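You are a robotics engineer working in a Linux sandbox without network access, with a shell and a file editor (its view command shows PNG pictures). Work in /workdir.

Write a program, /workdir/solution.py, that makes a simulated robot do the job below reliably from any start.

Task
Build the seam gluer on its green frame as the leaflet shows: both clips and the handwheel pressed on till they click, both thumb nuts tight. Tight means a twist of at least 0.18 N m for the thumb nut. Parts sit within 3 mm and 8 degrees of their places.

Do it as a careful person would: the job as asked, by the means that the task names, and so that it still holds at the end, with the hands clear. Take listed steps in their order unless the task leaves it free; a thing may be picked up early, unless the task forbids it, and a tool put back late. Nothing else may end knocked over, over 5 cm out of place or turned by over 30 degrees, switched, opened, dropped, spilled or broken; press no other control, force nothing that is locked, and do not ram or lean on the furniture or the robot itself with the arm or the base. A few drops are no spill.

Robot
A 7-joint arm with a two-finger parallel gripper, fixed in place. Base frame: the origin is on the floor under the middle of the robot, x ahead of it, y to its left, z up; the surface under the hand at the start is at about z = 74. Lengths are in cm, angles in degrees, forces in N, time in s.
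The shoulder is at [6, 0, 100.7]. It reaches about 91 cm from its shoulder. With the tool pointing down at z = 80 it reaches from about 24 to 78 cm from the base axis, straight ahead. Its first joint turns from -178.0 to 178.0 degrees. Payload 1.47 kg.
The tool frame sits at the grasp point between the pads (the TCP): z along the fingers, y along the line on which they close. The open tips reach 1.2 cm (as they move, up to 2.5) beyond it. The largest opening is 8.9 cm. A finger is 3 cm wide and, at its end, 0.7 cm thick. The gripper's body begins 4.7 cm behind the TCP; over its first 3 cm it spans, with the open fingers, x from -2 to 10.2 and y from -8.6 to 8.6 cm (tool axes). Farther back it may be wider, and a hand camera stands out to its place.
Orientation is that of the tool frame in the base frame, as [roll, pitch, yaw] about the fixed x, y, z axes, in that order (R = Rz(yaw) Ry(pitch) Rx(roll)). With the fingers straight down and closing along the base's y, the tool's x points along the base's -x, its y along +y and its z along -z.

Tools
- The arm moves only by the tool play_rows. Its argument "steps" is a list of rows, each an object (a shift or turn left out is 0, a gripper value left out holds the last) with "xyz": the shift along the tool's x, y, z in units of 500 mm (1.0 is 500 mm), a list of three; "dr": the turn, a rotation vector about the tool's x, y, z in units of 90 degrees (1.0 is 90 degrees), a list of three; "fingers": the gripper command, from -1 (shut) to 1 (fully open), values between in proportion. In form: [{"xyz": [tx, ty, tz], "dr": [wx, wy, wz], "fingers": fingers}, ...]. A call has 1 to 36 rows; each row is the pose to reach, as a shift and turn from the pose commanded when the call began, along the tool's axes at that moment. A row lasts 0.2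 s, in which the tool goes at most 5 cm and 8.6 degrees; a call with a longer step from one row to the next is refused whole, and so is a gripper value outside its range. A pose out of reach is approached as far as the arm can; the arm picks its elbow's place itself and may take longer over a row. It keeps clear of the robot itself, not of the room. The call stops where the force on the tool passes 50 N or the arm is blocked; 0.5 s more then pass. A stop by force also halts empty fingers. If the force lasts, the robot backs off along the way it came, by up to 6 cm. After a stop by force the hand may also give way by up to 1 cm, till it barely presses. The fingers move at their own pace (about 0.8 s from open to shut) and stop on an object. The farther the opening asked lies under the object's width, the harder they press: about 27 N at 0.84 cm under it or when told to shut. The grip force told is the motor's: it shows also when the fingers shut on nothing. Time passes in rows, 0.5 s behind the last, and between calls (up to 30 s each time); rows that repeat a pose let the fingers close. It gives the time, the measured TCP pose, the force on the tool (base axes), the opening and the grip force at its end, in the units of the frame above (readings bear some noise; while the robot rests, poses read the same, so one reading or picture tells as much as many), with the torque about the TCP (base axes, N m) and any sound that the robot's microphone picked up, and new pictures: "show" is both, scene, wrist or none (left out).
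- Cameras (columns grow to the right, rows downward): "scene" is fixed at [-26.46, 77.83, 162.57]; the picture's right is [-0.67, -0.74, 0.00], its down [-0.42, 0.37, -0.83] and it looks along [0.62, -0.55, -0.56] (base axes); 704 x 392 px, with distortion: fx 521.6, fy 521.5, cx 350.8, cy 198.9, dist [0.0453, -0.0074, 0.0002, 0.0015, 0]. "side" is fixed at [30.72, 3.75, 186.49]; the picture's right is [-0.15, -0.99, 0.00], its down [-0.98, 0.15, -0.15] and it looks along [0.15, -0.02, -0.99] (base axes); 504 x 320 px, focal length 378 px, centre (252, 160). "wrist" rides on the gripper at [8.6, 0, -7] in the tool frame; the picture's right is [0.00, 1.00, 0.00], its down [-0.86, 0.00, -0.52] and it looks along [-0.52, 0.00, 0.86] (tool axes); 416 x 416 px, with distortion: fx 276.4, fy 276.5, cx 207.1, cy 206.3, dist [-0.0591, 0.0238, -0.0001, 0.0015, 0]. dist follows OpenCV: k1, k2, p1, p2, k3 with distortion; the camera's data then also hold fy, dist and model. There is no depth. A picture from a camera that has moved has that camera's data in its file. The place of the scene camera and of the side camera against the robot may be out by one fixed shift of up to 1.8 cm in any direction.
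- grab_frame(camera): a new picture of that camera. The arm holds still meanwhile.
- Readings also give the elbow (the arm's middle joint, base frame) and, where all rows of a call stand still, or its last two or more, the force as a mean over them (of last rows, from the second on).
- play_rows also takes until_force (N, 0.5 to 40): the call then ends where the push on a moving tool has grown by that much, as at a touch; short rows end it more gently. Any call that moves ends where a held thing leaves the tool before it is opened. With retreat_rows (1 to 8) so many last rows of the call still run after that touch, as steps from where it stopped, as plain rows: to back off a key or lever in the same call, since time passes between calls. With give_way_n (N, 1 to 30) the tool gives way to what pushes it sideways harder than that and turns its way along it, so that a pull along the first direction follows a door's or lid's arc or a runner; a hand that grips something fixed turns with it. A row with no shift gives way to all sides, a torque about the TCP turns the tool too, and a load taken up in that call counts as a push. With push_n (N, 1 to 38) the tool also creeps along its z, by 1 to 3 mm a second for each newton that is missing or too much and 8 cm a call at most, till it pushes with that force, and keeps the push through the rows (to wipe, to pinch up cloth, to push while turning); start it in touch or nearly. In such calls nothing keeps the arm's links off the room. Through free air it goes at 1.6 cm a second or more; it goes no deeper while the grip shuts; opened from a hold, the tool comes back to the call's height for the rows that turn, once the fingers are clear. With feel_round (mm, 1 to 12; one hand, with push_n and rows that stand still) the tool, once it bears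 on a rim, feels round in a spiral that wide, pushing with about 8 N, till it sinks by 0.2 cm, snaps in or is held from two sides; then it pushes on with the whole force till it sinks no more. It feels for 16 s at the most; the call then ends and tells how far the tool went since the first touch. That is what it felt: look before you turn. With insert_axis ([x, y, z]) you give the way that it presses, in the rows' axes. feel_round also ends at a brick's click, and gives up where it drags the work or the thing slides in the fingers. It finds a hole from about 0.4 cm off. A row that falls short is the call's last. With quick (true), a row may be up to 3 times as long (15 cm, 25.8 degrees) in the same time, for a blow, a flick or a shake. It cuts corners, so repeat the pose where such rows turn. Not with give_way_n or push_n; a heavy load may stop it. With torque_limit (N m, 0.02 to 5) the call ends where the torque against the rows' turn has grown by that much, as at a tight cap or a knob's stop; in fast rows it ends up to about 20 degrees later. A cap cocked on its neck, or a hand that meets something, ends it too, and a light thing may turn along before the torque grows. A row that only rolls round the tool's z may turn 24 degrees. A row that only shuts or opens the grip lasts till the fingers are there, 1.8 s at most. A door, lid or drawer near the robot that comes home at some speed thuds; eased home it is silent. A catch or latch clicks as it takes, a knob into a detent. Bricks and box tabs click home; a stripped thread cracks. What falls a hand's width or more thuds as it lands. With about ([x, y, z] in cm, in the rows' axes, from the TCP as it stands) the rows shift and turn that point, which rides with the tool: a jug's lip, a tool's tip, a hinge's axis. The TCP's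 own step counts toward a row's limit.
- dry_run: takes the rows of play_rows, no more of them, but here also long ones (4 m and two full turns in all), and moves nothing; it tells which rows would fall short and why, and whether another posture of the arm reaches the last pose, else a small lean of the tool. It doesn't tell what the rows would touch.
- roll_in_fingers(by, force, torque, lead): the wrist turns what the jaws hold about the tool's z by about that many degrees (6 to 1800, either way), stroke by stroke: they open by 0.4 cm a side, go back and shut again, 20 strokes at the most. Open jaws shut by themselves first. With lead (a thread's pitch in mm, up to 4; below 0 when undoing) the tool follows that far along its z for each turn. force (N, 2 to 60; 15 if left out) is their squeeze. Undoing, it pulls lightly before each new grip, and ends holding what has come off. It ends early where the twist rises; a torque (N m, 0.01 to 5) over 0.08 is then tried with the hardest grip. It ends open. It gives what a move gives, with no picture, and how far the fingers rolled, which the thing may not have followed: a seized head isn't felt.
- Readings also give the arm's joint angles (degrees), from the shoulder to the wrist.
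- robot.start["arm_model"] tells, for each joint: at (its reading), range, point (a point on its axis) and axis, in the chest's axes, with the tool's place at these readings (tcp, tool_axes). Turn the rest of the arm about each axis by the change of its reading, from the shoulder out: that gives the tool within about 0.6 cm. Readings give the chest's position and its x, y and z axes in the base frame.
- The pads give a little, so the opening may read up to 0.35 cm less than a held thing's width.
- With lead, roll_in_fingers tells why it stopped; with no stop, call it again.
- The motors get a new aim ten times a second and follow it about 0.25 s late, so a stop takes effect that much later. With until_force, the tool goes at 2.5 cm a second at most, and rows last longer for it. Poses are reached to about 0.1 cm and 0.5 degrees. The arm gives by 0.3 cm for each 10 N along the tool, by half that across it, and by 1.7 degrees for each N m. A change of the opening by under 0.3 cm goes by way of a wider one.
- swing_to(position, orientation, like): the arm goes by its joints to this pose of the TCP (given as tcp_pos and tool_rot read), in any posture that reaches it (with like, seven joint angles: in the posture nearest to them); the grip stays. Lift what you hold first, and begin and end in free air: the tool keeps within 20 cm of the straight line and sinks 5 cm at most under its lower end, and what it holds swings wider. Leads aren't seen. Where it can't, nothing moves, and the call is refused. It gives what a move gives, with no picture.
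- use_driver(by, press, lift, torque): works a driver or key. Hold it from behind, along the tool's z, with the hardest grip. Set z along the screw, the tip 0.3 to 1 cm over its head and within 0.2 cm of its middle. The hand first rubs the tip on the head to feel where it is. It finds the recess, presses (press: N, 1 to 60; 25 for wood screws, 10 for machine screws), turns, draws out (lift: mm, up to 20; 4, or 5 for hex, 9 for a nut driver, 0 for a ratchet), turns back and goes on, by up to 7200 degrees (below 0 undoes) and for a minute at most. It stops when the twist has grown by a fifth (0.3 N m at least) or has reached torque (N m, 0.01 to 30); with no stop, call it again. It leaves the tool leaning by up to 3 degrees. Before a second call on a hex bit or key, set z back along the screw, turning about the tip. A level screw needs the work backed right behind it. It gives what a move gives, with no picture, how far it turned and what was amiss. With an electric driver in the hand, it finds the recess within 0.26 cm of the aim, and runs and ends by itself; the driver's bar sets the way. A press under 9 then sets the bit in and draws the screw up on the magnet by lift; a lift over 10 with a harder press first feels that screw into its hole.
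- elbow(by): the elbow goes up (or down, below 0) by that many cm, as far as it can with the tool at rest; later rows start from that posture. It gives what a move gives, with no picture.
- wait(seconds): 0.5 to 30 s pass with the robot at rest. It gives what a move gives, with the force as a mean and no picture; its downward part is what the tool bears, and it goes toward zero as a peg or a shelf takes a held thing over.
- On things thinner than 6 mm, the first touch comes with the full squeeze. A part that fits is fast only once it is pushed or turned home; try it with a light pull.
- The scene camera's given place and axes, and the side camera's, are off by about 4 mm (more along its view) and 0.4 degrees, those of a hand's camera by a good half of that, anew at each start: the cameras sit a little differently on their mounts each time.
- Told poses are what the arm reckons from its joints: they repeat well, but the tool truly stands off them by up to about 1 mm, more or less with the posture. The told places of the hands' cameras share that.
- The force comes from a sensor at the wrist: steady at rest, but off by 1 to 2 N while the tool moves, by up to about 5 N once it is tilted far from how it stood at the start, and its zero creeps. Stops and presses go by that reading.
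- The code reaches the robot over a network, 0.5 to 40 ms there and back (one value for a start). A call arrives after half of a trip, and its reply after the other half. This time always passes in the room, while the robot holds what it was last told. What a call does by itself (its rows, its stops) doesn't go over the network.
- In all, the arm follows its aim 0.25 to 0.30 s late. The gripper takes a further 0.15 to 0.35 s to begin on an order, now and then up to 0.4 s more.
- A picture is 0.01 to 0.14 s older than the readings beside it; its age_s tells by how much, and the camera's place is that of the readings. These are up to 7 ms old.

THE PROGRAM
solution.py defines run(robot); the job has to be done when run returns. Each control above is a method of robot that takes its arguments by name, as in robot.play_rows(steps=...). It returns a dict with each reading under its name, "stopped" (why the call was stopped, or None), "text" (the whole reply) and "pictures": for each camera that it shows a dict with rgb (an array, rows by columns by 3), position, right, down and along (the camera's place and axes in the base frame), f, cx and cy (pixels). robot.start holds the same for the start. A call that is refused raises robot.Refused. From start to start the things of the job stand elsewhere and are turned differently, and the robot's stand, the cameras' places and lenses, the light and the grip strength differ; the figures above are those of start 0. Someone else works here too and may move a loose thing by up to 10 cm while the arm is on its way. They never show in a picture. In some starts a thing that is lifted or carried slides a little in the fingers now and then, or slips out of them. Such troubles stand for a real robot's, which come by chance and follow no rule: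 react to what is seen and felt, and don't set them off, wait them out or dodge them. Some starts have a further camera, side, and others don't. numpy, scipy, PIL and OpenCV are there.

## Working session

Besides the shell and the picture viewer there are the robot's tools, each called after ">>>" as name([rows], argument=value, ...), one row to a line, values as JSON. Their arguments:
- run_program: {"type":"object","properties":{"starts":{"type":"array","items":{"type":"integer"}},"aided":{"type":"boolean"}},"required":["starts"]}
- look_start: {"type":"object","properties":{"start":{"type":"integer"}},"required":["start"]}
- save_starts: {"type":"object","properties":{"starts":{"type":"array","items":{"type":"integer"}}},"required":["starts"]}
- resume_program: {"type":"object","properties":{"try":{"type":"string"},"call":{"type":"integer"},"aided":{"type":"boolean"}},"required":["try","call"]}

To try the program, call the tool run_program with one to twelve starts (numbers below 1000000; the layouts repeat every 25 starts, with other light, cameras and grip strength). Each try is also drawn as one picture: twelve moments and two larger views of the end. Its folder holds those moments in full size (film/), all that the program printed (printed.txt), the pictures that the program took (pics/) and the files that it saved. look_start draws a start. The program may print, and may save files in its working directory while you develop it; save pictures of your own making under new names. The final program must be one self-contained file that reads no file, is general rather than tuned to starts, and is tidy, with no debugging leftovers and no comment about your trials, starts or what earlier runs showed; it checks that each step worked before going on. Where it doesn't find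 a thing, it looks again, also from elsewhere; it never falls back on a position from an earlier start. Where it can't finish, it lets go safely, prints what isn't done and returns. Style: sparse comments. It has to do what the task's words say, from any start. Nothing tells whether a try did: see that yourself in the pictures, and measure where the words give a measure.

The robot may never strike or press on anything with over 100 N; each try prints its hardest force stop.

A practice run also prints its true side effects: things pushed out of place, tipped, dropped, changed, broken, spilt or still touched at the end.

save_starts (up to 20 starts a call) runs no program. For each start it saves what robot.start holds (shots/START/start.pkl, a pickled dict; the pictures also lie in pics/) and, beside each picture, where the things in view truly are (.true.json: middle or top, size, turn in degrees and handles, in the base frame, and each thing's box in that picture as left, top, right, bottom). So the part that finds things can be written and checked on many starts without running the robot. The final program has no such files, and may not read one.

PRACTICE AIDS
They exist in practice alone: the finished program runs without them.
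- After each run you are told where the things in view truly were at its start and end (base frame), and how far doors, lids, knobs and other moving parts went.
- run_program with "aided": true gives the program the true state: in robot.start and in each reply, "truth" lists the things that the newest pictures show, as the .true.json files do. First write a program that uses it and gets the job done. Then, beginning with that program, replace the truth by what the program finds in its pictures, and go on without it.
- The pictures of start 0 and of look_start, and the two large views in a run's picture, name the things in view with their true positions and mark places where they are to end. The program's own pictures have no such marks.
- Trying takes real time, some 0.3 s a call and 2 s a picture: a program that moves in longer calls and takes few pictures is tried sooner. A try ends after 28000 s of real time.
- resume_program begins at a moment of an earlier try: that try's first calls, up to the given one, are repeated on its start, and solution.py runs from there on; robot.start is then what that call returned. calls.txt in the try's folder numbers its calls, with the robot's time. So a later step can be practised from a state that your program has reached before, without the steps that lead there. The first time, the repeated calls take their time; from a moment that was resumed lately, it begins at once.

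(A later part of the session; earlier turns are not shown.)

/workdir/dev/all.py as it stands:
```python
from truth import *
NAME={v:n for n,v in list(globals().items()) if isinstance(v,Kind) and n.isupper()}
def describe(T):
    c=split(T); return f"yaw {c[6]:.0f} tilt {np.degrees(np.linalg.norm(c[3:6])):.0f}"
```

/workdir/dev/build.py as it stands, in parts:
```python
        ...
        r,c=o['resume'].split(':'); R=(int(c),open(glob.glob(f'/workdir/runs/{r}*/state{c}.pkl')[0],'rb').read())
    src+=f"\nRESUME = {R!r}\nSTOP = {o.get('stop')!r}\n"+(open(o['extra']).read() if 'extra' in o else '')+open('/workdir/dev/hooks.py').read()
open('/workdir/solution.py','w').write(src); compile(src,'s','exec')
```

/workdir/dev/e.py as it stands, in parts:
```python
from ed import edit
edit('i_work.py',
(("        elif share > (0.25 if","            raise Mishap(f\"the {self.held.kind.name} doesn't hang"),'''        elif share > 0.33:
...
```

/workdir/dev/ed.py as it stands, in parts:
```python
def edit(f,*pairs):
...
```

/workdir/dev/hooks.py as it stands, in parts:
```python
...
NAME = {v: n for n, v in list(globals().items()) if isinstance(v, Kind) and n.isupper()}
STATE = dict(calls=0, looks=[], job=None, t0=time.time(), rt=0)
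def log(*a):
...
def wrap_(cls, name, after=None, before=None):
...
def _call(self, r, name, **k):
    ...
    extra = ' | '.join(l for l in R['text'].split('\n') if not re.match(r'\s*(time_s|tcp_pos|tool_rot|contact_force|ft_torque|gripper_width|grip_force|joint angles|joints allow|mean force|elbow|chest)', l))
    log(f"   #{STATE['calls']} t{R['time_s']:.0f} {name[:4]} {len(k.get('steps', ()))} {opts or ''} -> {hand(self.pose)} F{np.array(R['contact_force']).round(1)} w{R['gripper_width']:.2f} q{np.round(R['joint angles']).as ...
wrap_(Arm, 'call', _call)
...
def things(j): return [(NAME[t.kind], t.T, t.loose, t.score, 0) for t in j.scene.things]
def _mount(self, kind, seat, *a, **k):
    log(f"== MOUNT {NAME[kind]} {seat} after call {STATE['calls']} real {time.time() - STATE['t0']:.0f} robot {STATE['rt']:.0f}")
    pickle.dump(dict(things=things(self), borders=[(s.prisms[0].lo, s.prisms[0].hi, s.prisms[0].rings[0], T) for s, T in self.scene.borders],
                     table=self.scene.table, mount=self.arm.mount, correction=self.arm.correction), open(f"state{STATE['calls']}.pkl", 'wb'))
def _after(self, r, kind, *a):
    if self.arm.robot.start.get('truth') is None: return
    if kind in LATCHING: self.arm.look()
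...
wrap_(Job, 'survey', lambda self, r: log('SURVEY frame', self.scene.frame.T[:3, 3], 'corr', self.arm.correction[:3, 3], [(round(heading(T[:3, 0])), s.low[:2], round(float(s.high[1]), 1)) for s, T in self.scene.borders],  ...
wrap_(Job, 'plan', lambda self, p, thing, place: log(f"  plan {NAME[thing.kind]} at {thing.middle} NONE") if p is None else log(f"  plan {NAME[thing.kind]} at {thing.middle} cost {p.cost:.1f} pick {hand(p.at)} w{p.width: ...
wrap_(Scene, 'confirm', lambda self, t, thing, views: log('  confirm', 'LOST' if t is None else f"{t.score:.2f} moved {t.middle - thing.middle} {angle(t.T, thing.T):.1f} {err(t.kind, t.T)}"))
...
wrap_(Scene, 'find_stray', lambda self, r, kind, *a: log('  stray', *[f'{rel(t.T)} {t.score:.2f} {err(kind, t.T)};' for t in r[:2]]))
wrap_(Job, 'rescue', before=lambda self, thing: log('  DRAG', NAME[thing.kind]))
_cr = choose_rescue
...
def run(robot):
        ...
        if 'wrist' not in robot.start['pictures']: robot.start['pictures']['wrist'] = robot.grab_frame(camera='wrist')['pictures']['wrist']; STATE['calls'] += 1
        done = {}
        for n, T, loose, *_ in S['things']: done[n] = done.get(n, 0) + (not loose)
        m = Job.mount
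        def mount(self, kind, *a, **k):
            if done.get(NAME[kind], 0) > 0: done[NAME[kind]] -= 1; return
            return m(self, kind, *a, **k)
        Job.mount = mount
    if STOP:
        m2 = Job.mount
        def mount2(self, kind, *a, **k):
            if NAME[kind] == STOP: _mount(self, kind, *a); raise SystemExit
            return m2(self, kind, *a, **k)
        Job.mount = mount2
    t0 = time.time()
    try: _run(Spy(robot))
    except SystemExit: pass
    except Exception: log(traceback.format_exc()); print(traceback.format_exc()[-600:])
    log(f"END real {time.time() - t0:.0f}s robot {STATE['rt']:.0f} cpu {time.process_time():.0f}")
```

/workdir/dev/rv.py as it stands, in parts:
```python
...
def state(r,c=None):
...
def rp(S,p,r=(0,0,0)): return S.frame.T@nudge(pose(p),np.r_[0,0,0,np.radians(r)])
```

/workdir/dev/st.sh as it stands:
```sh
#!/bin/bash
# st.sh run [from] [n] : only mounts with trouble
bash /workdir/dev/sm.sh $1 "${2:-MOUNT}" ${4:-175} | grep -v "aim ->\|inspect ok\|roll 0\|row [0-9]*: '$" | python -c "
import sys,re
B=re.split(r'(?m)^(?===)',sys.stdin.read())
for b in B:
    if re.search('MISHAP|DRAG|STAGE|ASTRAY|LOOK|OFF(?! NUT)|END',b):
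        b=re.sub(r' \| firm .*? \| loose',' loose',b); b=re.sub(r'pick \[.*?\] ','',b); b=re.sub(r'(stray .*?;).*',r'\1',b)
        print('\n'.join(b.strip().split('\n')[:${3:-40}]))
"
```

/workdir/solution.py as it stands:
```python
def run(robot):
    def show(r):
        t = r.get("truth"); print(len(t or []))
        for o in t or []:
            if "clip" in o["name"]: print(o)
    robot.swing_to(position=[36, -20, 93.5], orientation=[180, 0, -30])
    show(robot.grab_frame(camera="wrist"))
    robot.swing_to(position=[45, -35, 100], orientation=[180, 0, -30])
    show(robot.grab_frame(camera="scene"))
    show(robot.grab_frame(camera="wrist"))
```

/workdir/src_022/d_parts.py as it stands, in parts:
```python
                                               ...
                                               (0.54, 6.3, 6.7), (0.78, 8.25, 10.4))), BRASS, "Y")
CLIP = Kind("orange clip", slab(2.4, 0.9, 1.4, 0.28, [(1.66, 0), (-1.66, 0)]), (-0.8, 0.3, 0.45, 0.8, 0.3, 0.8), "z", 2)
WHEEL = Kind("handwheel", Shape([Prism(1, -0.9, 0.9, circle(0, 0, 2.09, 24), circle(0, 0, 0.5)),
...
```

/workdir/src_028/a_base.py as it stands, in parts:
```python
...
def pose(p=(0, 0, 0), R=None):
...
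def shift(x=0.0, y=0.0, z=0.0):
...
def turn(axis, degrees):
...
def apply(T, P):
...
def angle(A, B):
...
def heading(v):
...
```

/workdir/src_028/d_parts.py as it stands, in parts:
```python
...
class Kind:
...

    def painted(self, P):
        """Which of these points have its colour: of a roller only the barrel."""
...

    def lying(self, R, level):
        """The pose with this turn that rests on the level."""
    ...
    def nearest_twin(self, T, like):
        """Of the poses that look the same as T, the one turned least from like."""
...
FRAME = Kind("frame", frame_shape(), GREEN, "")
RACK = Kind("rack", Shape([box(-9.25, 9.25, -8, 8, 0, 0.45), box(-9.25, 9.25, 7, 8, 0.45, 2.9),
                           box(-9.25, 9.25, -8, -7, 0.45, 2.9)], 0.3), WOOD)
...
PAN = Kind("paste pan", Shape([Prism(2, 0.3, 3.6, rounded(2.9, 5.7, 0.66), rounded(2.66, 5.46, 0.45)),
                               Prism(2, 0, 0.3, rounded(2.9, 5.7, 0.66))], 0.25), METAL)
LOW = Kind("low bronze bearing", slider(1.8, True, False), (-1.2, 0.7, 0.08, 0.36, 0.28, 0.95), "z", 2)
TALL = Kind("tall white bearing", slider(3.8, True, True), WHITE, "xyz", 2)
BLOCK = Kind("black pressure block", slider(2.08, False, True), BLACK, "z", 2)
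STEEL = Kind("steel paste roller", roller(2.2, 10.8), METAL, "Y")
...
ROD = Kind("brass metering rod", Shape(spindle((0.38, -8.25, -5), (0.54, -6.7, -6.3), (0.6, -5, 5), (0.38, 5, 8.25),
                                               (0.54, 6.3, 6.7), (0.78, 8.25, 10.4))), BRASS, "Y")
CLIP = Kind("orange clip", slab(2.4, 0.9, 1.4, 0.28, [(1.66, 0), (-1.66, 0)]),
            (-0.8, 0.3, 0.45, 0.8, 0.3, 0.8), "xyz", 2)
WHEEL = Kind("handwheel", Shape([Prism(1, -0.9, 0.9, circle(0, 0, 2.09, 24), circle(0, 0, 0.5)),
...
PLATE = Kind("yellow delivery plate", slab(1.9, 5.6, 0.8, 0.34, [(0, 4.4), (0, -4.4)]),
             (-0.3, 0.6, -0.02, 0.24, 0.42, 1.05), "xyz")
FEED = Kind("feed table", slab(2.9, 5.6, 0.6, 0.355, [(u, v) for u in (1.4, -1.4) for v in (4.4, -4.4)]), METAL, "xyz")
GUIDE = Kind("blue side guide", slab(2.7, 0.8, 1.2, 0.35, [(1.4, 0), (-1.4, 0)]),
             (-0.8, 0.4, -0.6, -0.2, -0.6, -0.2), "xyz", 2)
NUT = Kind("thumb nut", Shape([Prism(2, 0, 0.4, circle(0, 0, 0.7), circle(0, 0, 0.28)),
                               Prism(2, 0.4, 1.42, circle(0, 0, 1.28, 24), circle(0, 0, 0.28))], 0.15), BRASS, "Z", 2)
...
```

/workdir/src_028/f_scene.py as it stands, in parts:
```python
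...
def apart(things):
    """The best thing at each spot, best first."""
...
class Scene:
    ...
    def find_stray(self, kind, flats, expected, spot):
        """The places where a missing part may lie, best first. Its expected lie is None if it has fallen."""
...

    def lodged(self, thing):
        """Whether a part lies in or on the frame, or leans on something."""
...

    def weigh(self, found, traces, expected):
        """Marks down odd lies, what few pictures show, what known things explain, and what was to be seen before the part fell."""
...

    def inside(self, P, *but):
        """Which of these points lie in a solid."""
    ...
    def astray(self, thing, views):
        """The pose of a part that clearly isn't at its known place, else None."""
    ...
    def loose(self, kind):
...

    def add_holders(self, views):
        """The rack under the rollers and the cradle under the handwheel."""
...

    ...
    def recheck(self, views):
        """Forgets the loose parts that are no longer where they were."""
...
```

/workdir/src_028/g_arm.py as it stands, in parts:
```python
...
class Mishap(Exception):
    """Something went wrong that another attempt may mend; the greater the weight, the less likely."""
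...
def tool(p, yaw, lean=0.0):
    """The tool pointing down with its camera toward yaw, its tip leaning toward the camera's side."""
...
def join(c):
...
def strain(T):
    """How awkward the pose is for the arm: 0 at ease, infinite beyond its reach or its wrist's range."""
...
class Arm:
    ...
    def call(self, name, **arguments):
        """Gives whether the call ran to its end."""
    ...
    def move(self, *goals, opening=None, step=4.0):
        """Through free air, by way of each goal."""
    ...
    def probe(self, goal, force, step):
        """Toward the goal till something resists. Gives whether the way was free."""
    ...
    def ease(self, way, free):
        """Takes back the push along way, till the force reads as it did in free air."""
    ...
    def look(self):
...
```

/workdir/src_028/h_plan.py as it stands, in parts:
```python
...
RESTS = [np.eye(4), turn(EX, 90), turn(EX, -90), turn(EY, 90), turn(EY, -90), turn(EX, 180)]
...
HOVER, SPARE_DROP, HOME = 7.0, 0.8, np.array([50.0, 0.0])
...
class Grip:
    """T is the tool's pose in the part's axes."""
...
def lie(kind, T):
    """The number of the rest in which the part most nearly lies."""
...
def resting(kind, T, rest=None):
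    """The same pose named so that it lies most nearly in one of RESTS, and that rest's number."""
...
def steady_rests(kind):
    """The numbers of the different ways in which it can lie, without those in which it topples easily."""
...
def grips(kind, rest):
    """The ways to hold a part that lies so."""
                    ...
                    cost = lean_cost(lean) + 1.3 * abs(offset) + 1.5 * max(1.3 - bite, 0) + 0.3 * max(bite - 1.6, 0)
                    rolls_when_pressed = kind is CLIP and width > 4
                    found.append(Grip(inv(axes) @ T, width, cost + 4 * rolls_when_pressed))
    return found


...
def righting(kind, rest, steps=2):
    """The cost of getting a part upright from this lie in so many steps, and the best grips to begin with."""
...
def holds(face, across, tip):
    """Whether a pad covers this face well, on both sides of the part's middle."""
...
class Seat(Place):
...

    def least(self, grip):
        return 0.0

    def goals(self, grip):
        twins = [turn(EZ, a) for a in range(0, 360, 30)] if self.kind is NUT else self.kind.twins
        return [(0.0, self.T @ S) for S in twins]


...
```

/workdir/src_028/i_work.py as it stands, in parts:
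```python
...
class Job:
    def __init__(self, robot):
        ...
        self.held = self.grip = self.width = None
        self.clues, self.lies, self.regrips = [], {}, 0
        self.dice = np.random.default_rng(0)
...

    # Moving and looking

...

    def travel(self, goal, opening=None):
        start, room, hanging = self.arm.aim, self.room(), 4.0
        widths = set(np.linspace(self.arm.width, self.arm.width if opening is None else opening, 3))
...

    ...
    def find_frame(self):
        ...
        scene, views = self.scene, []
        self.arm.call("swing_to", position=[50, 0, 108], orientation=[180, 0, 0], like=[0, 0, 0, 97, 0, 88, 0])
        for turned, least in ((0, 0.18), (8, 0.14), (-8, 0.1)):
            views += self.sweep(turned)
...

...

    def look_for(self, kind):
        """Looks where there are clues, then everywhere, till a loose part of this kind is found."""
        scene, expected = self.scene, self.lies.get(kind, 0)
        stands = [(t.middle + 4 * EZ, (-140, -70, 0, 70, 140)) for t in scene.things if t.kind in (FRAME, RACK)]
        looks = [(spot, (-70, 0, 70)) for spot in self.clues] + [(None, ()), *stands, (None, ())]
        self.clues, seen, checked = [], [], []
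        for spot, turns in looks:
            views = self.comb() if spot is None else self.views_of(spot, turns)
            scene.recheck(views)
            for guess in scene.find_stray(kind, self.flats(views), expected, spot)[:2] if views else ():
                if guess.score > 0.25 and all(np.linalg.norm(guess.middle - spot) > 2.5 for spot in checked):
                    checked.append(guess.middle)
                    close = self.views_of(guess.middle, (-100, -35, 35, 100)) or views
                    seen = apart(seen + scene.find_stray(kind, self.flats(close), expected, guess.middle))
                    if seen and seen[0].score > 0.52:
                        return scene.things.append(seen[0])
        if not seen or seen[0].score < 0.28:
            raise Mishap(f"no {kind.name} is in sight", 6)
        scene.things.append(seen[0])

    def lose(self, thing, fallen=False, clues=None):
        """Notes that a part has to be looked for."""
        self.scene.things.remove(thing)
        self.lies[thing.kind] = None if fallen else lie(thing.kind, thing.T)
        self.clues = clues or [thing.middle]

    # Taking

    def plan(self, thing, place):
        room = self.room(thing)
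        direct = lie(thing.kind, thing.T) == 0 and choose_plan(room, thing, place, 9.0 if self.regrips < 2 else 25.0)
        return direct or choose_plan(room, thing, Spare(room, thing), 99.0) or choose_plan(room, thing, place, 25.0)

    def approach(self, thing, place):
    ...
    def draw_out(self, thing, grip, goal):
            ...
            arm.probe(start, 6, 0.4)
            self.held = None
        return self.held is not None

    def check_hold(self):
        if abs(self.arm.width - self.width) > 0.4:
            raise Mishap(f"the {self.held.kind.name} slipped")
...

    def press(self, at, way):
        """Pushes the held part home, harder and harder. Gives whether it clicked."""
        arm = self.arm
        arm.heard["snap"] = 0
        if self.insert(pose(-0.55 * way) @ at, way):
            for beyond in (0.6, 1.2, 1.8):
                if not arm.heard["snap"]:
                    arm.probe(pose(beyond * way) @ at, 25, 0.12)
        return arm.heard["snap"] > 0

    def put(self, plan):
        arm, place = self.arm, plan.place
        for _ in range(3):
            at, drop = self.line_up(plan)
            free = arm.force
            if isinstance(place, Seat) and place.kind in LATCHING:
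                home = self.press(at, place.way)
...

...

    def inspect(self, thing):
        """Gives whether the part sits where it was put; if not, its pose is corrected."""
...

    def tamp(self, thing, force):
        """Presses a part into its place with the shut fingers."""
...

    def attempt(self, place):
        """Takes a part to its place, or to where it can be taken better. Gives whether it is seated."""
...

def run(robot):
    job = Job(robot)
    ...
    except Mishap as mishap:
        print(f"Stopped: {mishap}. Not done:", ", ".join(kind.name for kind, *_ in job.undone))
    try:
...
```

```bash
cd /workdir/dev; python - <<'E'
from ed import edit
edit('d_parts.py',
 ('''(-0.8, 0.3, 0.45, 0.8, 0.3, 0.8), "xyz", 2)''','''(-0.8, 0.3, 0.45, 0.8, 0.3, 0.8), "z", 2)'''),
 ('''    def painted(self, P):''','''    def flipped(self, T):
        return T @ pose(self.middle) @ turn(EX, 180) @ pose(-self.middle)

    def painted(self, P):'''))
edit('f_scene.py',
 (('    def lodged(self','    def weigh('),'''    def in_frame(self, point):
        return np.all(abs(apply(inv(self.frame.T), point) - FRAME.middle) < FRAME.size / 2 + [0, 0, 5])

    def lodged(self, thing):
        """Whether a part lies in or on the frame, or leans on something."""
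        T, rest = resting(thing.kind, thing.T)
        return self.in_frame(thing.middle) or T[2, :3] @ RESTS[rest][2, :3] < 0.96

'''))
edit('h_plan.py',
 ('''    def least(self, grip):
        return 0.0
''','''    def holds(self, thing):
        """Whether the part lies in this seat, or hangs on its way in."""
        T = thing.kind.nearest_twin(thing.T, self.T)
        off = (T - self.T)[:3, 3]
        return thing.kind is self.kind and angle(T, self.T) < 12 and np.linalg.norm(off[:2]) < 0.4 and off[2] < self.lead - 1

    def least(self, grip):
        return 0.0
'''))
edit('i_work.py',
 (('        self.clues, self.lies, self.regrips','    # Moving'),'''        self.clues, self.last_seen, self.shaken, self.regrips = {}, {}, False, 0
        self.dice = np.random.default_rng(0)
        self.undone, self.seated = [], {}

'''),
 ('''    def travel(self, goal, opening=None):
        start, room''','''    def unwind(self):
        """Brings the elbow back over the arm's line, from where it drifts off."""
        height = self.scene.table + 34
        if self.scene.frame:
            self.arm.move(self.room().aloft(self.arm.aim), tool((*HOME, height), 0))
        self.arm.call("swing_to", position=[*HOME.tolist(), height], orientation=[180, 0, 0], like=[0, 0, 0, 97, 0, 88, 0])

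    def travel(self, goal, opening=None):
        if not self.held and abs(self.arm.reply["joint angles"][0] - heading(self.arm.aim[:3, 3] - SHOULDER)) > 70:
            self.unwind()
        start, room'''),
 ('''        self.arm.call("swing_to", position=[50, 0, 108], orientation=[180, 0, 0], like=[0, 0, 0, 97, 0, 88, 0])
        for turned''','''        self.unwind()
        for turned'''),
 (('    def look_for(self','    # Taking'),'''    def look_for(self, kind):
        """Looks where there are clues, then everywhere, till a loose part of this kind is found."""
        scene, before = self.scene, self.last_seen.get(kind, np.eye(4))
        stands = [(t.middle + 4 * EZ, (-140, -70, 0, 70, 140)) for t in scene.things if t.kind in (FRAME, RACK)]
        looks = [(spot, (-70, 0, 70)) for spot in self.clues.pop(kind, ())] + [(None, ()), *stands, (None, ())]
        expected, seen, checked = None if before is None else lie(kind, before), [], []
        for spot, turns in looks:
            views = self.comb() if spot is None else self.views_of(spot, turns)
            scene.recheck(views)
            for guess in scene.find_stray(kind, self.flats(views), expected, spot)[:2] if views else ():
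                if guess.score > 0.25 and all(np.linalg.norm(guess.middle - spot) > 2.5 for spot in checked):
                    checked.append(guess.middle)
                    close = self.views_of(guess.middle, (-100, -35, 35, 100)) or views
                    seen = apart(seen + scene.find_stray(kind, self.flats(close), expected, guess.middle))
                    if seen and seen[0].score > 0.52:
                        return scene.admit(seen[0], before)
        if not seen or seen[0].score < 0.28:
            raise Mishap(f"no {kind.name} is in sight", 6)
        return scene.admit(seen[0], before)

    def lose(self, thing, fallen=False, clues=None):
        """Notes that a part has to be looked for."""
        self.scene.things.remove(thing)
        self.last_seen[thing.kind] = None if fallen else thing.T
        self.clues[thing.kind] = clues or [thing.middle]

'''),
 ('''        room = self.room(thing)
        direct = lie(thing.kind, thing.T) == 0 and choose_plan(room, thing, place, 9.0 if self.regrips < 2 else 25.0)
        return direct or choose_plan(room, thing, Spare(room, thing), 99.0) or choose_plan(room, thing, place, 25.0)
''','''        """A plan for the place if there is a good one, else for a spare spot, else any."""
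        room, good = self.room(thing), 9.0 if self.regrips < 2 else 25.0
        wanted = thing.kind is place.kind
        direct = wanted and lie(thing.kind, thing.T) == 0 and choose_plan(room, thing, place, good)
        return direct or choose_plan(room, thing, Spare(room, thing), 99.0) or wanted and choose_plan(room, thing, place, 25.0)
'''),
 (('    def press(self','    def put('),'''    def press(self, at, way):
        """Pushes the held part home, harder and harder. Gives whether it clicked."""
        arm, free, bottomed = self.arm, self.arm.force, False
        arm.heard["snap"] = 0
        if self.insert(pose(-0.55 * way) @ at, way):
            for beyond in (0.6, 1.2, 1.8):
                if not arm.heard["snap"]:
                    arm.probe(pose(beyond * way) @ at, 25, 0.12)
                    bottomed |= beyond < 1 and gap(arm.pose, at) < 0.2
        if bottomed and not arm.heard["snap"] and self.held.kind is CLIP:
            self.grip = inv(CLIP.flipped(inv(self.grip)))
            arm.ease(way, free)
            raise Mishap("the clip doesn't click and may be upside down")
        return arm.heard["snap"] > 0

'''),
 ('''            self.held = None

    # Finishing
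''','''            self.held = None
            self.shaken |= np.linalg.norm((here - self.scene.frame.middle)[:2]) < 22

    # Finishing
'''),
 (('    def inspect(self','    def tamp('),'''    def inspect(self, thing, views):
        """Gives whether the part sits where it was put; if not, its pose is corrected."""
        if self.scene.astray(thing, views) is not None:
            T = self.scene.astray(thing, views + self.views_of(thing.middle, (-60, 60)))
            hangs = T is not None and np.linalg.norm((T - thing.T)[:2, 3]) < 0.4
            if hangs and thing.kind in (LOW, TALL, BLOCK, PLATE, FEED, GUIDE):
                self.tamp(thing, 10)
                T = self.scene.astray(thing, self.views_of(thing.middle, (-60, 0, 60)))
            if T is not None:
                thing.T = T
                return False
        return True

    def audit(self):
        """After a fall onto the frame: the pan and the rod are done again if they were knocked out of place."""
        covered = any(thing.kind is STEEL for thing in self.seated)
        for thing in [t for t in self.seated if t.kind is (ROD if covered else PAN)]:
            if not self.inspect(thing, self.views_of(thing.middle, (-70, 0, 70))):
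                thing.loose = True
                self.undone.insert(0, self.seated.pop(thing))
        self.shaken = False

'''),
 (('    def attempt(self','def run('),'''    def finish(self, thing, place, views=None):
        """Makes a part fast that lies in its seat, checks it, and ticks off its step."""
        kind, fast = thing.kind, True
        if kind is NUT:
            fast = self.tighten(thing)
        elif kind in LATCHING and not self.arm.heard["snap"]:
            self.tamp(thing, 20)
            fast = self.arm.heard["snap"] > 0
        if not ((kind in LATCHING or self.inspect(thing, views or [self.arm.look()])) and fast):
            raise Mishap(f"the {kind.name} doesn't sit right")
        thing.loose, self.seated[thing] = False, place
        self.undone.remove(place)

    def attempt(self):
        """Takes a part to its seat, or to where it can be taken better or is out of the way. Gives whether it is seated."""
        scene, kind = self.scene, self.undone[0].kind
        found = [self.look_for(k) for k in {*self.clues, kind} if k in self.clues or not scene.loose(k)]
        if self.shaken:
            self.audit()
        place = self.undone[0]
        for thing, seat in itertools.product(found, self.undone):
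            if seat.kind is place.kind and seat.holds(thing):
                thing.T, self.arm.heard["snap"] = seat.T, 0
                self.finish(thing, seat, self.views_of(thing.middle, (0,)) if seat.kind is not NUT else None)
                return True
        strays = [t for t in scene.things if t.loose and t.kind is not place.kind and scene.in_frame(t.middle)]
        thing = min(strays or scene.loose(place.kind), key=lambda t: t.misses + 0.01 * gap(t.T, place.T))
        plan = self.approach(thing, place)
        if not plan or thing.misses > 2:
            self.rescue(thing)
            return False
        turned = lie(thing.kind, thing.T) != 0 or scene.lodged(thing)
        self.take(thing, plan)
        self.put(plan)
        if plan.place is place:
            self.finish(thing, place)
            return True
        self.regrips, thing.misses = self.regrips + 1, 0
        if turned:
            self.lose(thing)
        return False

    def mount(self):
        """Seats the next part."""
        self.regrips, self.scene.shunned = 0, []
        patience = PATIENCE
        while patience > 0:
            try:
                if patience < PATIENCE:
                    self.recover()
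                if self.attempt():
                    return
                patience -= 1
            except Mishap as mishap:
                print(f"{mishap}; trying again")
                patience -= mishap.weight
        raise Mishap(f"the {self.undone[0].kind.name} couldn't be seated")

    def build(self):
        self.survey()
        self.undone = [Seat(kind, self.scene.frame.T @ shift(*seat), mouth + 1.0 - seat[2], drop)
                       for kind, seats, mouth, drop in STEPS for seat in seats]
        while self.undone:
            self.mount()
            self.mind_latches()


'''),
 ('''        print(f"Stopped: {mishap}. Not done:", ", ".join(kind.name for kind, *_ in job.undone))''',
  '''        print(f"Stopped: {mishap}. Not done:", ", ".join(seat.kind.name for seat in job.undone) or "everything")'''),
)
edit('f_scene.py',
 ('''    def add_holders(self''','''    def admit(self, thing, before):
        """Adds a part that was missing. A clip looks the same either way up, so its top is taken to be where it was."""
        if thing.kind is CLIP and thing.T[:3, 2] @ (EZ if before is None else before[:3, 2]) < 0:
            thing.T = CLIP.flipped(thing.T)
        self.things.append(thing)
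        return thing

    def add_holders(self'''))
edit('/workdir/dev/hooks.py',
 ('''def _mount(self, kind, seat, *a, **k):
''','''def _mount(self):
    kind, seat = self.undone[0].kind, tuple(apply(inv(self.scene.frame.T), self.undone[0].T[:3, 3]).round(2).tolist()); STATE['kind'] = kind
'''),
 ('''def _after(self, r, kind, *a):
''','''def _after(self, r):
    kind = STATE['kind']
'''),
 ("q{np.round(R['joint angles']).astype(int)[[2,4,5,6]]}","q{np.round(R['joint angles']).astype(int)[[0,2,4,5,6]]}"),
 ('''plan {NAME[thing.kind]} at {thing.middle} NONE") if p is None''','''plan {NAME[thing.kind]} at {thing.middle} NONE") if not p'''),
 ('''wrap_(Job, 'rescue',''','''wrap_(Job, 'audit', before=lambda self: log('  AUDIT'))
wrap_(Job, 'unwind', before=lambda self: log('  UNWIND'))
wrap_(Job, 'finish', before=lambda self, thing, place, views=None: views and log('  FELL IN SEAT'))
wrap_(Job, 'rescue','''),
 (("        done = {}\n","    t0 = time.time()\n    try"),'''        m = Job.mount
        def mount(self):
            place = self.undone[0]
            for t in self.scene.things:
                if t.kind is place.kind and not t.loose and t not in self.seated and np.linalg.norm(t.middle - apply(place.T, t.kind.middle)) < 1.5:
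                    self.seated[t] = self.undone.pop(0); return
            if 'PREP' in globals(): globals().pop('PREP')(self)
            return m(self)
        Job.mount = mount
    if STOP:
        m2 = Job.mount
        def mount2(self):
            if NAME[self.undone[0].kind] == STOP: _mount(self); raise SystemExit
            return m2(self)
        Job.mount = mount2
'''))
E
cat truth.py | head -20; cat v8.py | head -30; cat sm.sh
```

```text
from gfit import *
import time
for f in ('d_parts','e_hand','f_scene','g_arm','h_plan','i_work'): exec(compile(open(f'/workdir/src/{f}.py').read(),f,'exec'))
def data(s): return pickle.load(open(f'/workdir/data/s{s}.pkl','rb'))
def toolpose(p): return pose(p['tcp'],Rotation.from_euler('xyz',p['rot'],degrees=True).as_matrix())
def views(s,cal=False):
    P,st,_=data(s); m0=inv(reading_pose(st))@told(st['pictures']['wrist']); M=pickle.load(open(f'/workdir/data/c{s}.pkl','rb'))[1] if cal else np.eye(4)
    return [View(p,told(p)@M,told(p)@inv(m0),finger_screen(round(p['w'],1))) for p in P]
def truepose(k,o):
    yaw=o['yaw']+(90 if k not in (STEEL,RUBBER,ROD,NUT) else 0)
    return pose(o['centre'])@turn(EZ,yaw)@pose(-k.middle)
def truths(s):
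    t=data(s)[2]; t=t['things'] if isinstance(t,dict) else t
    return [(k,truepose(k,o),o) for o in t for k in PARTS if k.name==o['name']]
from all import *
def scene(s):
    V=views(s,True); Tf=pickle.load(open(f'../data/c{s}.pkl','rb'))[0]; F=[Flat(v,v.on_level([[207,170]],74)[0],42) for v in V[:8]]
    S=Scene(Tf[2,3]); S.frame=Thing(FRAME,Tf); S.things=[S.frame]; S.find_borders(F)
    S.things+=[Thing(globals()[n],T) for n,T in pickle.load(open(f'../data/t{s}.pkl','rb'))]; S.add_holders(V); return S,V
if __name__=='__main__':
    S,V=scene(0); print(S.frame.T[:3,3],[(round(heading(T[:3,0])),s.low,s.high) for s,T in S.borders])
    t=max(S.loose(BLOCK),key=lambda t:t.middle[0]); print(t.middle,heading(t.T[:3,0]),heading(t.middle-SHOULDER),apply(inv(S.frame.T),t.middle))
    S.things=[x for x in S.things if x.kind is not LOW]; room=Room(S,t); c=collections.Counter()
    for (U,e,w),(g,width,cost) in itertools.product(takes(BLOCK,t.T,0),grips(BLOCK,0)):
        at=U@g
        if strain(at)<np.inf: c[describe(at),round(room.clearance(at,width),1)]+=1
    print(c)
    ims=[draw(v,[(BLOCK.shape,t.T)],2) for v in V[:8] if v.shows(t.middle[None])[0]]; cv2.imwrite('../out/m.png',np.hstack(ims[:2]))
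    for s in range(12):
        print(s,sorted([(round(float(np.linalg.norm((o['centre']-SHOULDER)[:2]))),k.name[:8]) for k,U,o in truths(s)])[-3:])
#!/bin/bash
# sm.sh rundir-prefix [from] : short log
for d in /workdir/runs/$1*; do echo "##### $d"
sed -n "/${2:-MOUNT}/,\$p" $d/log.txt | grep -v "^  File\|^    [a-zA-Z~^]\|^ *[~^]" | sed 's/  */ /g; s/\[ /[/g; s/ \]/]/g' | python -c "
import sys,re
prev=None
for l in sys.stdin:
    l=l.rstrip()
    if re.match(r' #\d+ look',l): continue
    if l.startswith(' plan'): prev=l; continue
    if l.startswith(' #'):
        if not re.search('heard|stopped|roll|push_n|reach',l): continue
        l=re.sub(r\"'insert_axis': \[.*?\]| q\[.*?\]| tilt \[.*?\]\",'',l)
    if prev and not l.startswith(' confirm'): print(re.sub(r' G\[.*? put \[.*?\]',' put',prev)[:170]); prev=None
    print(l[:${3:-210}])
"; done
```

```bash
cd /workdir/dev; cat > x2.py <<'E'

def PREP(job):
    t = job.scene.loose(CLIP)[0]; t.T = pose((35.75, -20.17, job.scene.table)) @ turn(EZ, -60)
E
python build.py dev resume=028_start5:396 stop=WHEEL extra=x2.py; export OMP_NUM_THREADS=1; python - <<'E'
from all import *
t=time.time()
for r in (0,1,3,5): print(r, len(grips(CLIP,r)), righting(CLIP,r)[0], time.time()-t)
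print(steady_rests(CLIP),[lie(CLIP,R) for R in RESTS])
E
```

```text
0 1136 0.0 0.2355937957763672
1 2110 25.036459828526382 12.726437091827393
3 2134 21.127550721445438 12.738463878631592
5 1666 40.18755072144544 12.741159200668335
{0, 1, 5} [0, 1, 1, 3, 3, 5]
```

>>> resume_program(try="028_start5", call=476, aided=true)

```text
start 5: the program ran to its end; ended at 1359 s after 109 calls; force stops 0; side effects: none; picture: runs/032_start5/film.png
truly, at the start (base frame, cm): low bronze bearing middle [73.3, 33.4, 74.9], turned 172.0 degrees; low bronze bearing middle [39.3, -1.8, 74.9], turned -4.0 degrees; tall white bearing middle [62.2, 14.6, 75.9], turned -127.0 degrees; tall white bearing middle [58.2, 20.1, 75.9], turned 177.0 degrees; black pressure block middle [41.2, 20.0, 75.0], turned -124.0 degrees; black pressure block middle [68.5, 11.9, 75.0], turned -59.0 degrees; steel paste roller middle [49.4, -31.3, 77.5], turned 0.0 degrees; red rubber roller middle [56.9, -30.2, 77.5], turned 0.0 degrees; brass metering rod middle [63.4, -29.1, 77.4], turned 0.0 degrees; paste pan middle [78.4, 25.0, 75.8], turned 171.0 degrees; feed table middle [52.8, 34.9, 75.7], turned -89.0 degrees; yellow delivery plate middle [67.6, 37.8, 74.4], turned -87.0 degrees; blue side guide middle [39.5, 34.6, 74.6], turned -37.0 degrees; blue side guide middle [61.7, 8.0, 74.6], turned -73.0 degrees; orange clip middle [71.7, -31.9, 74.7], turned -30.0 degrees; thumb nut middle [68.1, -14.7, 74.7], turned 4.0 degrees
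truly, at the end (base frame, cm): low bronze bearing middle [57.0, -14.1, 78.9], turned -90.0 degrees; low bronze bearing middle [57.0, 0.7, 78.9], turned -90.0 degrees; tall white bearing middle [57.0, -14.2, 81.7], turned -90.0 degrees; tall white bearing middle [57.0, 0.7, 81.7], turned 90.0 degrees; black pressure block middle [57.1, 0.7, 84.7], turned -90.0 degrees; black pressure block middle [57.0, -14.1, 84.7], turned 90.0 degrees; steel paste roller middle [57.0, -7.9, 79.8], turned -180.0 degrees; red rubber roller middle [57.0, -6.7, 83.6], turned 0.0 degrees; brass metering rod middle [59.8, -5.7, 80.6], turned 0.0 degrees; paste pan middle [56.6, -6.8, 77.1], turned 90.0 degrees; feed table middle [52.8, 34.9, 75.7], turned -89.0 degrees; yellow delivery plate middle [67.6, 37.8, 74.4], turned -87.0 degrees; blue side guide middle [39.5, 34.6, 74.6], turned -37.0 degrees; blue side guide middle [61.7, 8.0, 74.6], turned -73.0 degrees; orange clip middle [57.0, 0.7, 86.5], turned 90.0 degrees; thumb nut middle [68.1, -14.7, 74.7], turned 4.0 degrees
the clip doesn't click and may be upside down; trying again
```

```bash
cd /workdir/dev; bash sm.sh 032 MOUNT 200
```

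```text
##### /workdir/runs/032_start5
== MOUNT CLIP (0.0, 7.42, 11.83) after call 396 real 3 robot 0
 confirm 0.85 moved [-0.02 0.01 0.] 0.1
 plan CLIP at [35.73 -20.16 74.67] cost 0.6 pick [-21.24 -13.48 2.96] yaw -60.1 tilt [-0. -0.] w1.80 put yaw -0.1 tilt [0. -0.] drop 0.0 direct
 held 0.69 slid [-0. 0.02 -0.] 0.0 | firm [-0.01 0.04 -0.] | loose 0.71 [-0.02 0.04 0.01] 0.5 T-E [0.04 0.02 0.04]
 aim -> tool [-0.04 7.39 14.76] yaw -0.0 tilt [0.2 -0.] drop 0.0
 MISHAP the clip doesn't click and may be upside down
 #415 t1195 play 6 {'until_force': 4} -> [-21.25 -13.45 2.73] yaw 59.7 F[0.1 -0.3 0.8] w1.80 stopped in row 6: '
 LOOK FOR CLIP
 stray [-21.26 -13.4 1.41] r[-155.8 -89.6 0.3] 0.82 ;
 stray [-21.24 -13.4 1.41] r[155.9 89.7 -0.1] 0.85 ;
 confirm 0.86 moved [-0.04 -0.06 -0.] 0.1
 plan CLIP at [35.69 -20.14 74.67] cost 32.5 pick [-20.98 -12.95 3.07] yaw 59.7 tilt [-32.8 19.2] w1.80 put yaw 30.0 tilt [26. -45.] drop 0.0 STAGE
 held 0.66 slid [-0.01 -0.02 -0.01] 0.1 | firm [-0.02 -0.05 -0.03] | loose 0.72 [-0.07 -0.04 0.02] 0.3 T-E [-0.07 0.04 -0.07]
 aim -> tool [-23.15 -14.59 2.99] yaw 29.9 tilt [25.8 -45.] drop 0.0
 LOOK FOR CLIP
 stray [-20.52 -13. 2.41] r[110.4 29.4 -110.3] 0.77 T-E [0.05 0.03 0.03];
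 stray [-20.48 -13. 2.4] r[110.3 29.7 -110.2] 0.78 T-E [0.02 0.03 0.03];
 confirm 0.82 moved [-0.06 -0.03 -0.] 0.3 T-E [0.08 0.06 0.03]
 plan CLIP at [35.82 -20.06 76.37] cost 13.6 pick [-20.73 -13.14 6.5] yaw 29.8 tilt [-14.9 26.] w1.80 put yaw 30.0 tilt [22.5 -39.] drop 0.1 STAGE
 held 0.82 slid [-0.01 -0.02 -0.01] 0.1 | firm [-0.03 -0.04 -0.03] | loose 0.83 [-0.01 -0.04 -0.04] 0.1 T-E [-0.09 0.02 0.03]
 aim -> tool [-24.42 -15.38 2.79] yaw 30.4 tilt [22.8 -38.8] drop 0.2
 LOOK FOR CLIP
 stray [-21.09 -13.33 0.02] r[0.6 0.4 30.8] 0.85 T-E [0.01 0.01 0.01];
 stray [-21.11 -13.32 0.02] r[0.9 0.4 31.2] 0.82 T-E [0.03 0. 0.01];
 confirm 0.89 moved [0.04 -0.07 -0.02] 1.1 T-E [-0.01 0.07 0.03]
 plan CLIP at [35.91 -20.07 74.67] cost 0.6 pick [-21.06 -13.39 2.96] yaw 30.5 tilt [0. -0.] w1.80 put yaw -0.1 tilt [0. -0.] drop 0.0 direct
 held 0.67 slid [-0.04 0.01 -0.] 0.3 | firm [-0.09 0.01 -0.] | loose 0.70 [-0.11 0.01 0.02] 0.5 T-E [0.04 0.08 0.04]
 aim -> tool [0.08 7.41 14.83] yaw 0.1 tilt [0.1 -0.1] drop 0.0
 #500 t1355 play 9 {'until_force': 25} -> [0.06 7.38 14.82] yaw -0.0 F[-7.2 -1.4 13.4] w1.80 heard: snap
 OFF PAN [-0.4 -0.07 0.33]
== MOUNT WHEEL (-0.0, -9.9, 5.8) after call 504 real 232 robot 199
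END real 229s robot 199 cpu 30
```

```bash
cd /workdir/dev; python - <<'E'
from ed import edit
edit('h_plan.py',
 ('''                    rolls_when_pressed = kind is CLIP and width > 4
                    found.append(Grip(inv(axes) @ T, width, cost + 4 * rolls_when_pressed))''','''                    found.append(Grip(inv(axes) @ T, width, cost))'''),
 ('''    def least(self, grip):
        return 0.0
''','''    def least(self, grip):
        rolls_when_pressed = self.kind is CLIP and grip.width > 4
        return 9.0 * rolls_when_pressed
'''),
 ('''        return [(0.0, self.T @ S) for S in twins]''','''        return [(self.least(grip), self.T @ S) for S in twins]'''))
E
bash st.sh 028_start8 MOUNT 14 200; export OMP_NUM_THREADS=1; (python p5.py 1 3 12 LOW TALL BLOCK CLIP > o1 &  python p5.py 2 5 12 GUIDE NUT ROD WHEEL > o2; wait); cat o1 o2
```

```text
== MOUNT LOW (0, -7.42, 4.0) after call 66 real 341 robot 145
 confirm 0.75 moved [0.05 -0.02 -0.01] 179.4 T-E [0.06 -0.05 -0.02]
 plan LOW at [40.34 -9.35 74.92] cost 3.0 yaw -50.9 tilt [-0. 0.] w1.92 put yaw -0.2 tilt [0. 0.] drop 0.3 direct
 INJECT at [-2.37 -6.75 20.5] yaw -7.4 tilt [0. -0.]
 MISHAP injected drop
 LOOK FOR LOW
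 stray [-0.2 1.51 2.3] r[77.1 -51.4 -51.4] 0.70 T-E [0.03 -0.03 0.06];
 stray [-0.24 1.49 2.28] r[78.4 -52.4 -52.2] 0.64 T-E [0.08 -0.03 0.1];
 confirm 0.76 moved [0.01 -0.03 -0.04] 0.2 T-E [0.06 -0. 0.13]
 plan LOW at [55.94 -5.6 76.27] NONE
 DRAG LOW
 rescue None
 MISHAP there is no way to take the low bronze bearing 4
 LOOK FOR LOW
Still running in the background as job /tmp/bash_jobs.1000/5a68a3026cb8 (pid 21856).
```

```bash
cd /workdir/dev; cat o1 o2; ps aux | grep p5.py | head; cat /tmp/bash_jobs.1000/5a68a3026cb8/rc 2>/dev/null; grep -n "rolls_when" ../src/*.py
```

```text
LOW {'grip': 12} 39s
TALL {'grip': 10, 'lift': 2} 87s
BLOCK {'grip': 12} 43s
CLIP {'grip': 12} 42s
GUIDE {'grip': 10, 'lift': 2} 84s
NUT {'lift': 2, 'grip': 8, 'DEAD@[  3.4 -10.3   0.7]r5': 1, 'top-grip@[ 9.8 -4.7  0.7]r0': 1} 188s
ROD {'DEAD@[4.1 2.6 2. ]r0': 1, 'lift': 8, 'grip': 2, 'pull-grip@[-10.6   2.5   0.8]r0': 1} 195s
WHEEL {'grip': 12} 216s
agent    22000  0.0  0.0   4320  2676 ?        S    06:55   0:00 grep p5.py
0
../src/h_plan.py:231:        rolls_when_pressed = self.kind is CLIP and grip.width > 4
../src/h_plan.py:232:        return 9.0 * rolls_when_pressed
```

```bash
cd /workdir/dev; export OMP_NUM_THREADS=1; cat > p6.py <<'E'
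from rv import *
S=state('028_start8'); 
t=S.loose(LOW)[0]; t.T=rp(S,(-0.24,1.49,2.28),(78.4,-52.4,-52.2))
print(apply(inv(S.frame.T),t.middle),(inv(S.frame.T)@t.T)[:3,:3].round(2))
room=Room(S,t); c=[]
for cost,T,op in pinches(t,t.middle):
    if strain(T)<np.inf: c.append((round(room.clearance(T,op),2),round(cost,1),round(op,1),describe(T)))
print(len(c),sorted(c,reverse=True)[:10])
c=[(round(room.clearance(at,g.width+0.7),2),round(cost,1),round(g.width,1),describe(at)) for cost,at,g in takes(t) if strain(at)<np.inf]
print(len(c),sorted(c,reverse=True)[:10])
print(choose_rescue(room,t))
# random LOWs in the pan
rng=np.random.default_rng(0); res=collections.Counter()
pan=[x for x in S.things if x.kind is PAN][0]
for i in range(int(sys.argv[1])):
    while True:
        rest=rng.choice(sorted(steady_rests(LOW))); T=LOW.lying(turn(EZ,rng.uniform(0,360))@RESTS[rest],S.table+1.33)
        T=shift(*(apply(S.frame.T,[rng.uniform(-2,2),rng.uniform(-4.5,4.5),0])-apply(T,LOW.middle))[:2])@T
        if not S.inside(apply(T,LOW.shape.cloud),t).any(): break
    t.T=T; J=Job.__new__(Job); J.scene=S; J.held=None; J.regrips=0
    r='grip' if J.plan(t,Seat(LOW,S.frame.T@shift(0,-7.42,4),9.6,1.0)) else 'lift' if (d:=choose_rescue(Room(S,t),t)) and d[2] is None else 'drag' if d else 'DEAD'
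    print(r,apply(inv(S.frame.T),t.middle).round(1),rest,round(heading(T[:3,0])),flush=True)
E
timeout 500 python p6.py 10
```

```text
[-1.071  1.143  2.281] [[ 0.39 -0.   -0.92]
 [-0.92  0.   -0.39]
 [ 0.    1.    0.  ]]
905 [(np.float64(0.01), np.float64(2.4), np.float64(3.7), 'yaw 90 tilt 15'), (np.float64(0.0), np.float64(4.9), np.float64(4.4), 'yaw 60 tilt 56'), (np.float64(0.0), np.float64(4.9), np.float64(4.4), 'yaw 45 tilt 56'), (np.float64(0.0), np.float64(4.9), np.float64(4.4), 'yaw -135 tilt 56'), (np.float64(0.0), np.float64(4.9), np.float64(4.4), 'yaw -120 tilt 56'), (np.float64(0.0), np.float64(4.8), np.float64(4.2), 'yaw 75 tilt 56'), (np.float64(0.0), np.float64(4.8), np.float64(4.2), 'yaw -150 tilt 56'), (np.float64(0.0), np.float64(4.8), np.float64(4.2), 'yaw -105 tilt 56'), (np.float64(0.0), np.float64(4.7), np.float64(4.4), 'yaw 60 tilt 56'), (np.float64(0.0), np.float64(4.7), np.float64(4.4), 'yaw 45 tilt 56')]
1204 [(np.float64(0.0), np.float64(15.6), np.float64(1.8), 'yaw 112 tilt 68'), (np.float64(0.0), np.float64(15.6), np.float64(1.8), 'yaw -68 tilt 68'), (np.float64(0.0), np.float64(15.5), np.float64(1.8), 'yaw 112 tilt 68'), (np.float64(0.0), np.float64(15.5), np.float64(1.8), 'yaw -68 tilt 68'), (np.float64(0.0), np.float64(15.2), np.float64(1.8), 'yaw 112 tilt 68'), (np.float64(0.0), np.float64(15.2), np.float64(1.8), 'yaw 112 tilt 68'), (np.float64(0.0), np.float64(15.2), np.float64(1.8), 'yaw 112 tilt 68'), (np.float64(0.0), np.float64(15.2), np.float64(1.8), 'yaw -68 tilt 68'), (np.float64(0.0), np.float64(15.2), np.float64(1.8), 'yaw -68 tilt 68'), (np.float64(0.0), np.float64(15.2), np.float64(1.8), 'yaw -68 tilt 68')]
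None
drag [ 1.4 -4.2  2.9] 3 1
drag [-0.3 -4.2  2.9] 3 108
DEAD [0.6 1.  2.2] 0 -119
DEAD [ 0.8 -1.   2.3] 1 -126
grip [0.9 0.2 2.9] 3 49
DEAD [ 0.3 -1.6  2.3] 1 129
grip [-0.4  3.5  2.9] 3 122
grip [ 0.5 -3.7  2.9] 3 82
DEAD [-1.   3.4  2.3] 1 -77
DEAD [-0.7 -3.1  2.2] 5 21
```

```bash
cd /workdir; cat > solution.py <<'E'
def run(robot):
    for like in ([0,0,0,97,0,88,0],[130,0,-130,97,0,88,0],[0,0,0,97,0,88,0],[-100,0,100,97,0,88,0],[0,0,0,97,0,88,0]):
        r = robot.swing_to(position=[50, 0, 108], orientation=[180, 0, 0], like=like)
        print(r["time_s"], r["joint angles"], r["tcp_pos"], r["stopped"])
E
```

```text
(no output)
```

>>> run_program(starts=[0], aided=true)

```text
start 0: the program ran to its end; ended at 16 s after 5 calls; force stops 0; side effects: none; picture: runs/033_start0/film.png
truly, at the start (base frame, cm): low bronze bearing middle [36.7, 4.9, 74.9], turned -95.0 degrees; low bronze bearing middle [81.6, 21.3, 74.9], turned -66.0 degrees; tall white bearing middle [37.3, -12.2, 75.9], turned -20.0 degrees; tall white bearing middle [68.4, -3.3, 75.9], turned 4.0 degrees; black pressure block middle [46.1, 15.5, 75.0], turned 158.0 degrees; black pressure block middle [87.5, 20.4, 75.0], turned -162.0 degrees; steel paste roller middle [49.4, -31.3, 77.5], turned 0.0 degrees; red rubber roller middle [56.9, -30.2, 77.5], turned 0.0 degrees; brass metering rod middle [63.4, -29.1, 77.4], turned 0.0 degrees; paste pan middle [66.1, 18.9, 75.8], turned -98.0 degrees; feed table middle [53.3, 36.3, 75.7], turned -90.0 degrees; yellow delivery plate middle [68.9, 35.6, 74.4], turned -94.0 degrees; blue side guide middle [43.0, 24.2, 74.6], turned -131.0 degrees; blue side guide middle [53.9, 12.1, 74.6], turned 33.0 degrees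; orange clip middle [39.3, -5.9, 74.7], turned 158.0 degrees; thumb nut middle [72.1, 3.0, 74.7], turned 4.0 degrees
truly, at the end (base frame, cm): low bronze bearing middle [36.7, 4.9, 74.9], turned -95.0 degrees; low bronze bearing middle [81.6, 21.3, 74.9], turned -66.0 degrees; tall white bearing middle [37.3, -12.2, 75.9], turned -20.0 degrees; tall white bearing middle [68.4, -3.3, 75.9], turned 4.0 degrees; black pressure block middle [46.1, 15.5, 75.0], turned 158.0 degrees; black pressure block middle [87.5, 20.4, 75.0], turned -162.0 degrees; steel paste roller middle [49.4, -31.3, 77.5], turned 0.0 degrees; red rubber roller middle [56.9, -30.2, 77.5], turned 0.0 degrees; brass metering rod middle [63.4, -29.1, 77.4], turned 0.0 degrees; paste pan middle [66.1, 18.9, 75.8], turned -98.0 degrees; feed table middle [53.3, 36.3, 75.7], turned -90.0 degrees; yellow delivery plate middle [68.9, 35.6, 74.4], turned -94.0 degrees; blue side guide middle [43.0, 24.2, 74.6], turned -131.0 degrees; blue side guide middle [53.9, 12.1, 74.6], turned 33.0 degrees; orange clip middle [39.3, -5.9, 74.7], turned 158.0 degrees; thumb nut middle [72.1, 3.0, 74.7], turned 4.0 degrees
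3.5 [-1.1, -7.5, 1.2, 106.6, -0.2, 80.9, 0.0] [50.03, -0.0, 107.99] None
6.8 [120.0, 13.5, -126.9, 106.4, 10.7, 82.0, -9.1] [49.97, -0.0, 108.01] None
10.0 [0.4, -7.5, -0.4, 106.6, 0.0, 81.0, 0.1] [49.96, 0.03, 108.02] None
13.0 [-87.2, 39.1, 113.1, 104.3, -35.5, 92.7, 29.7] [49.99, 0.03, 108.05] None
16.0 [-1.1, -7.7, 1.0, 106.8, 0.1, 80.8, -0.1] [49.93, 0.04, 108.02] None
```

```bash
cd /workdir/dev; python build.py dev
```

```text
(no output)
```

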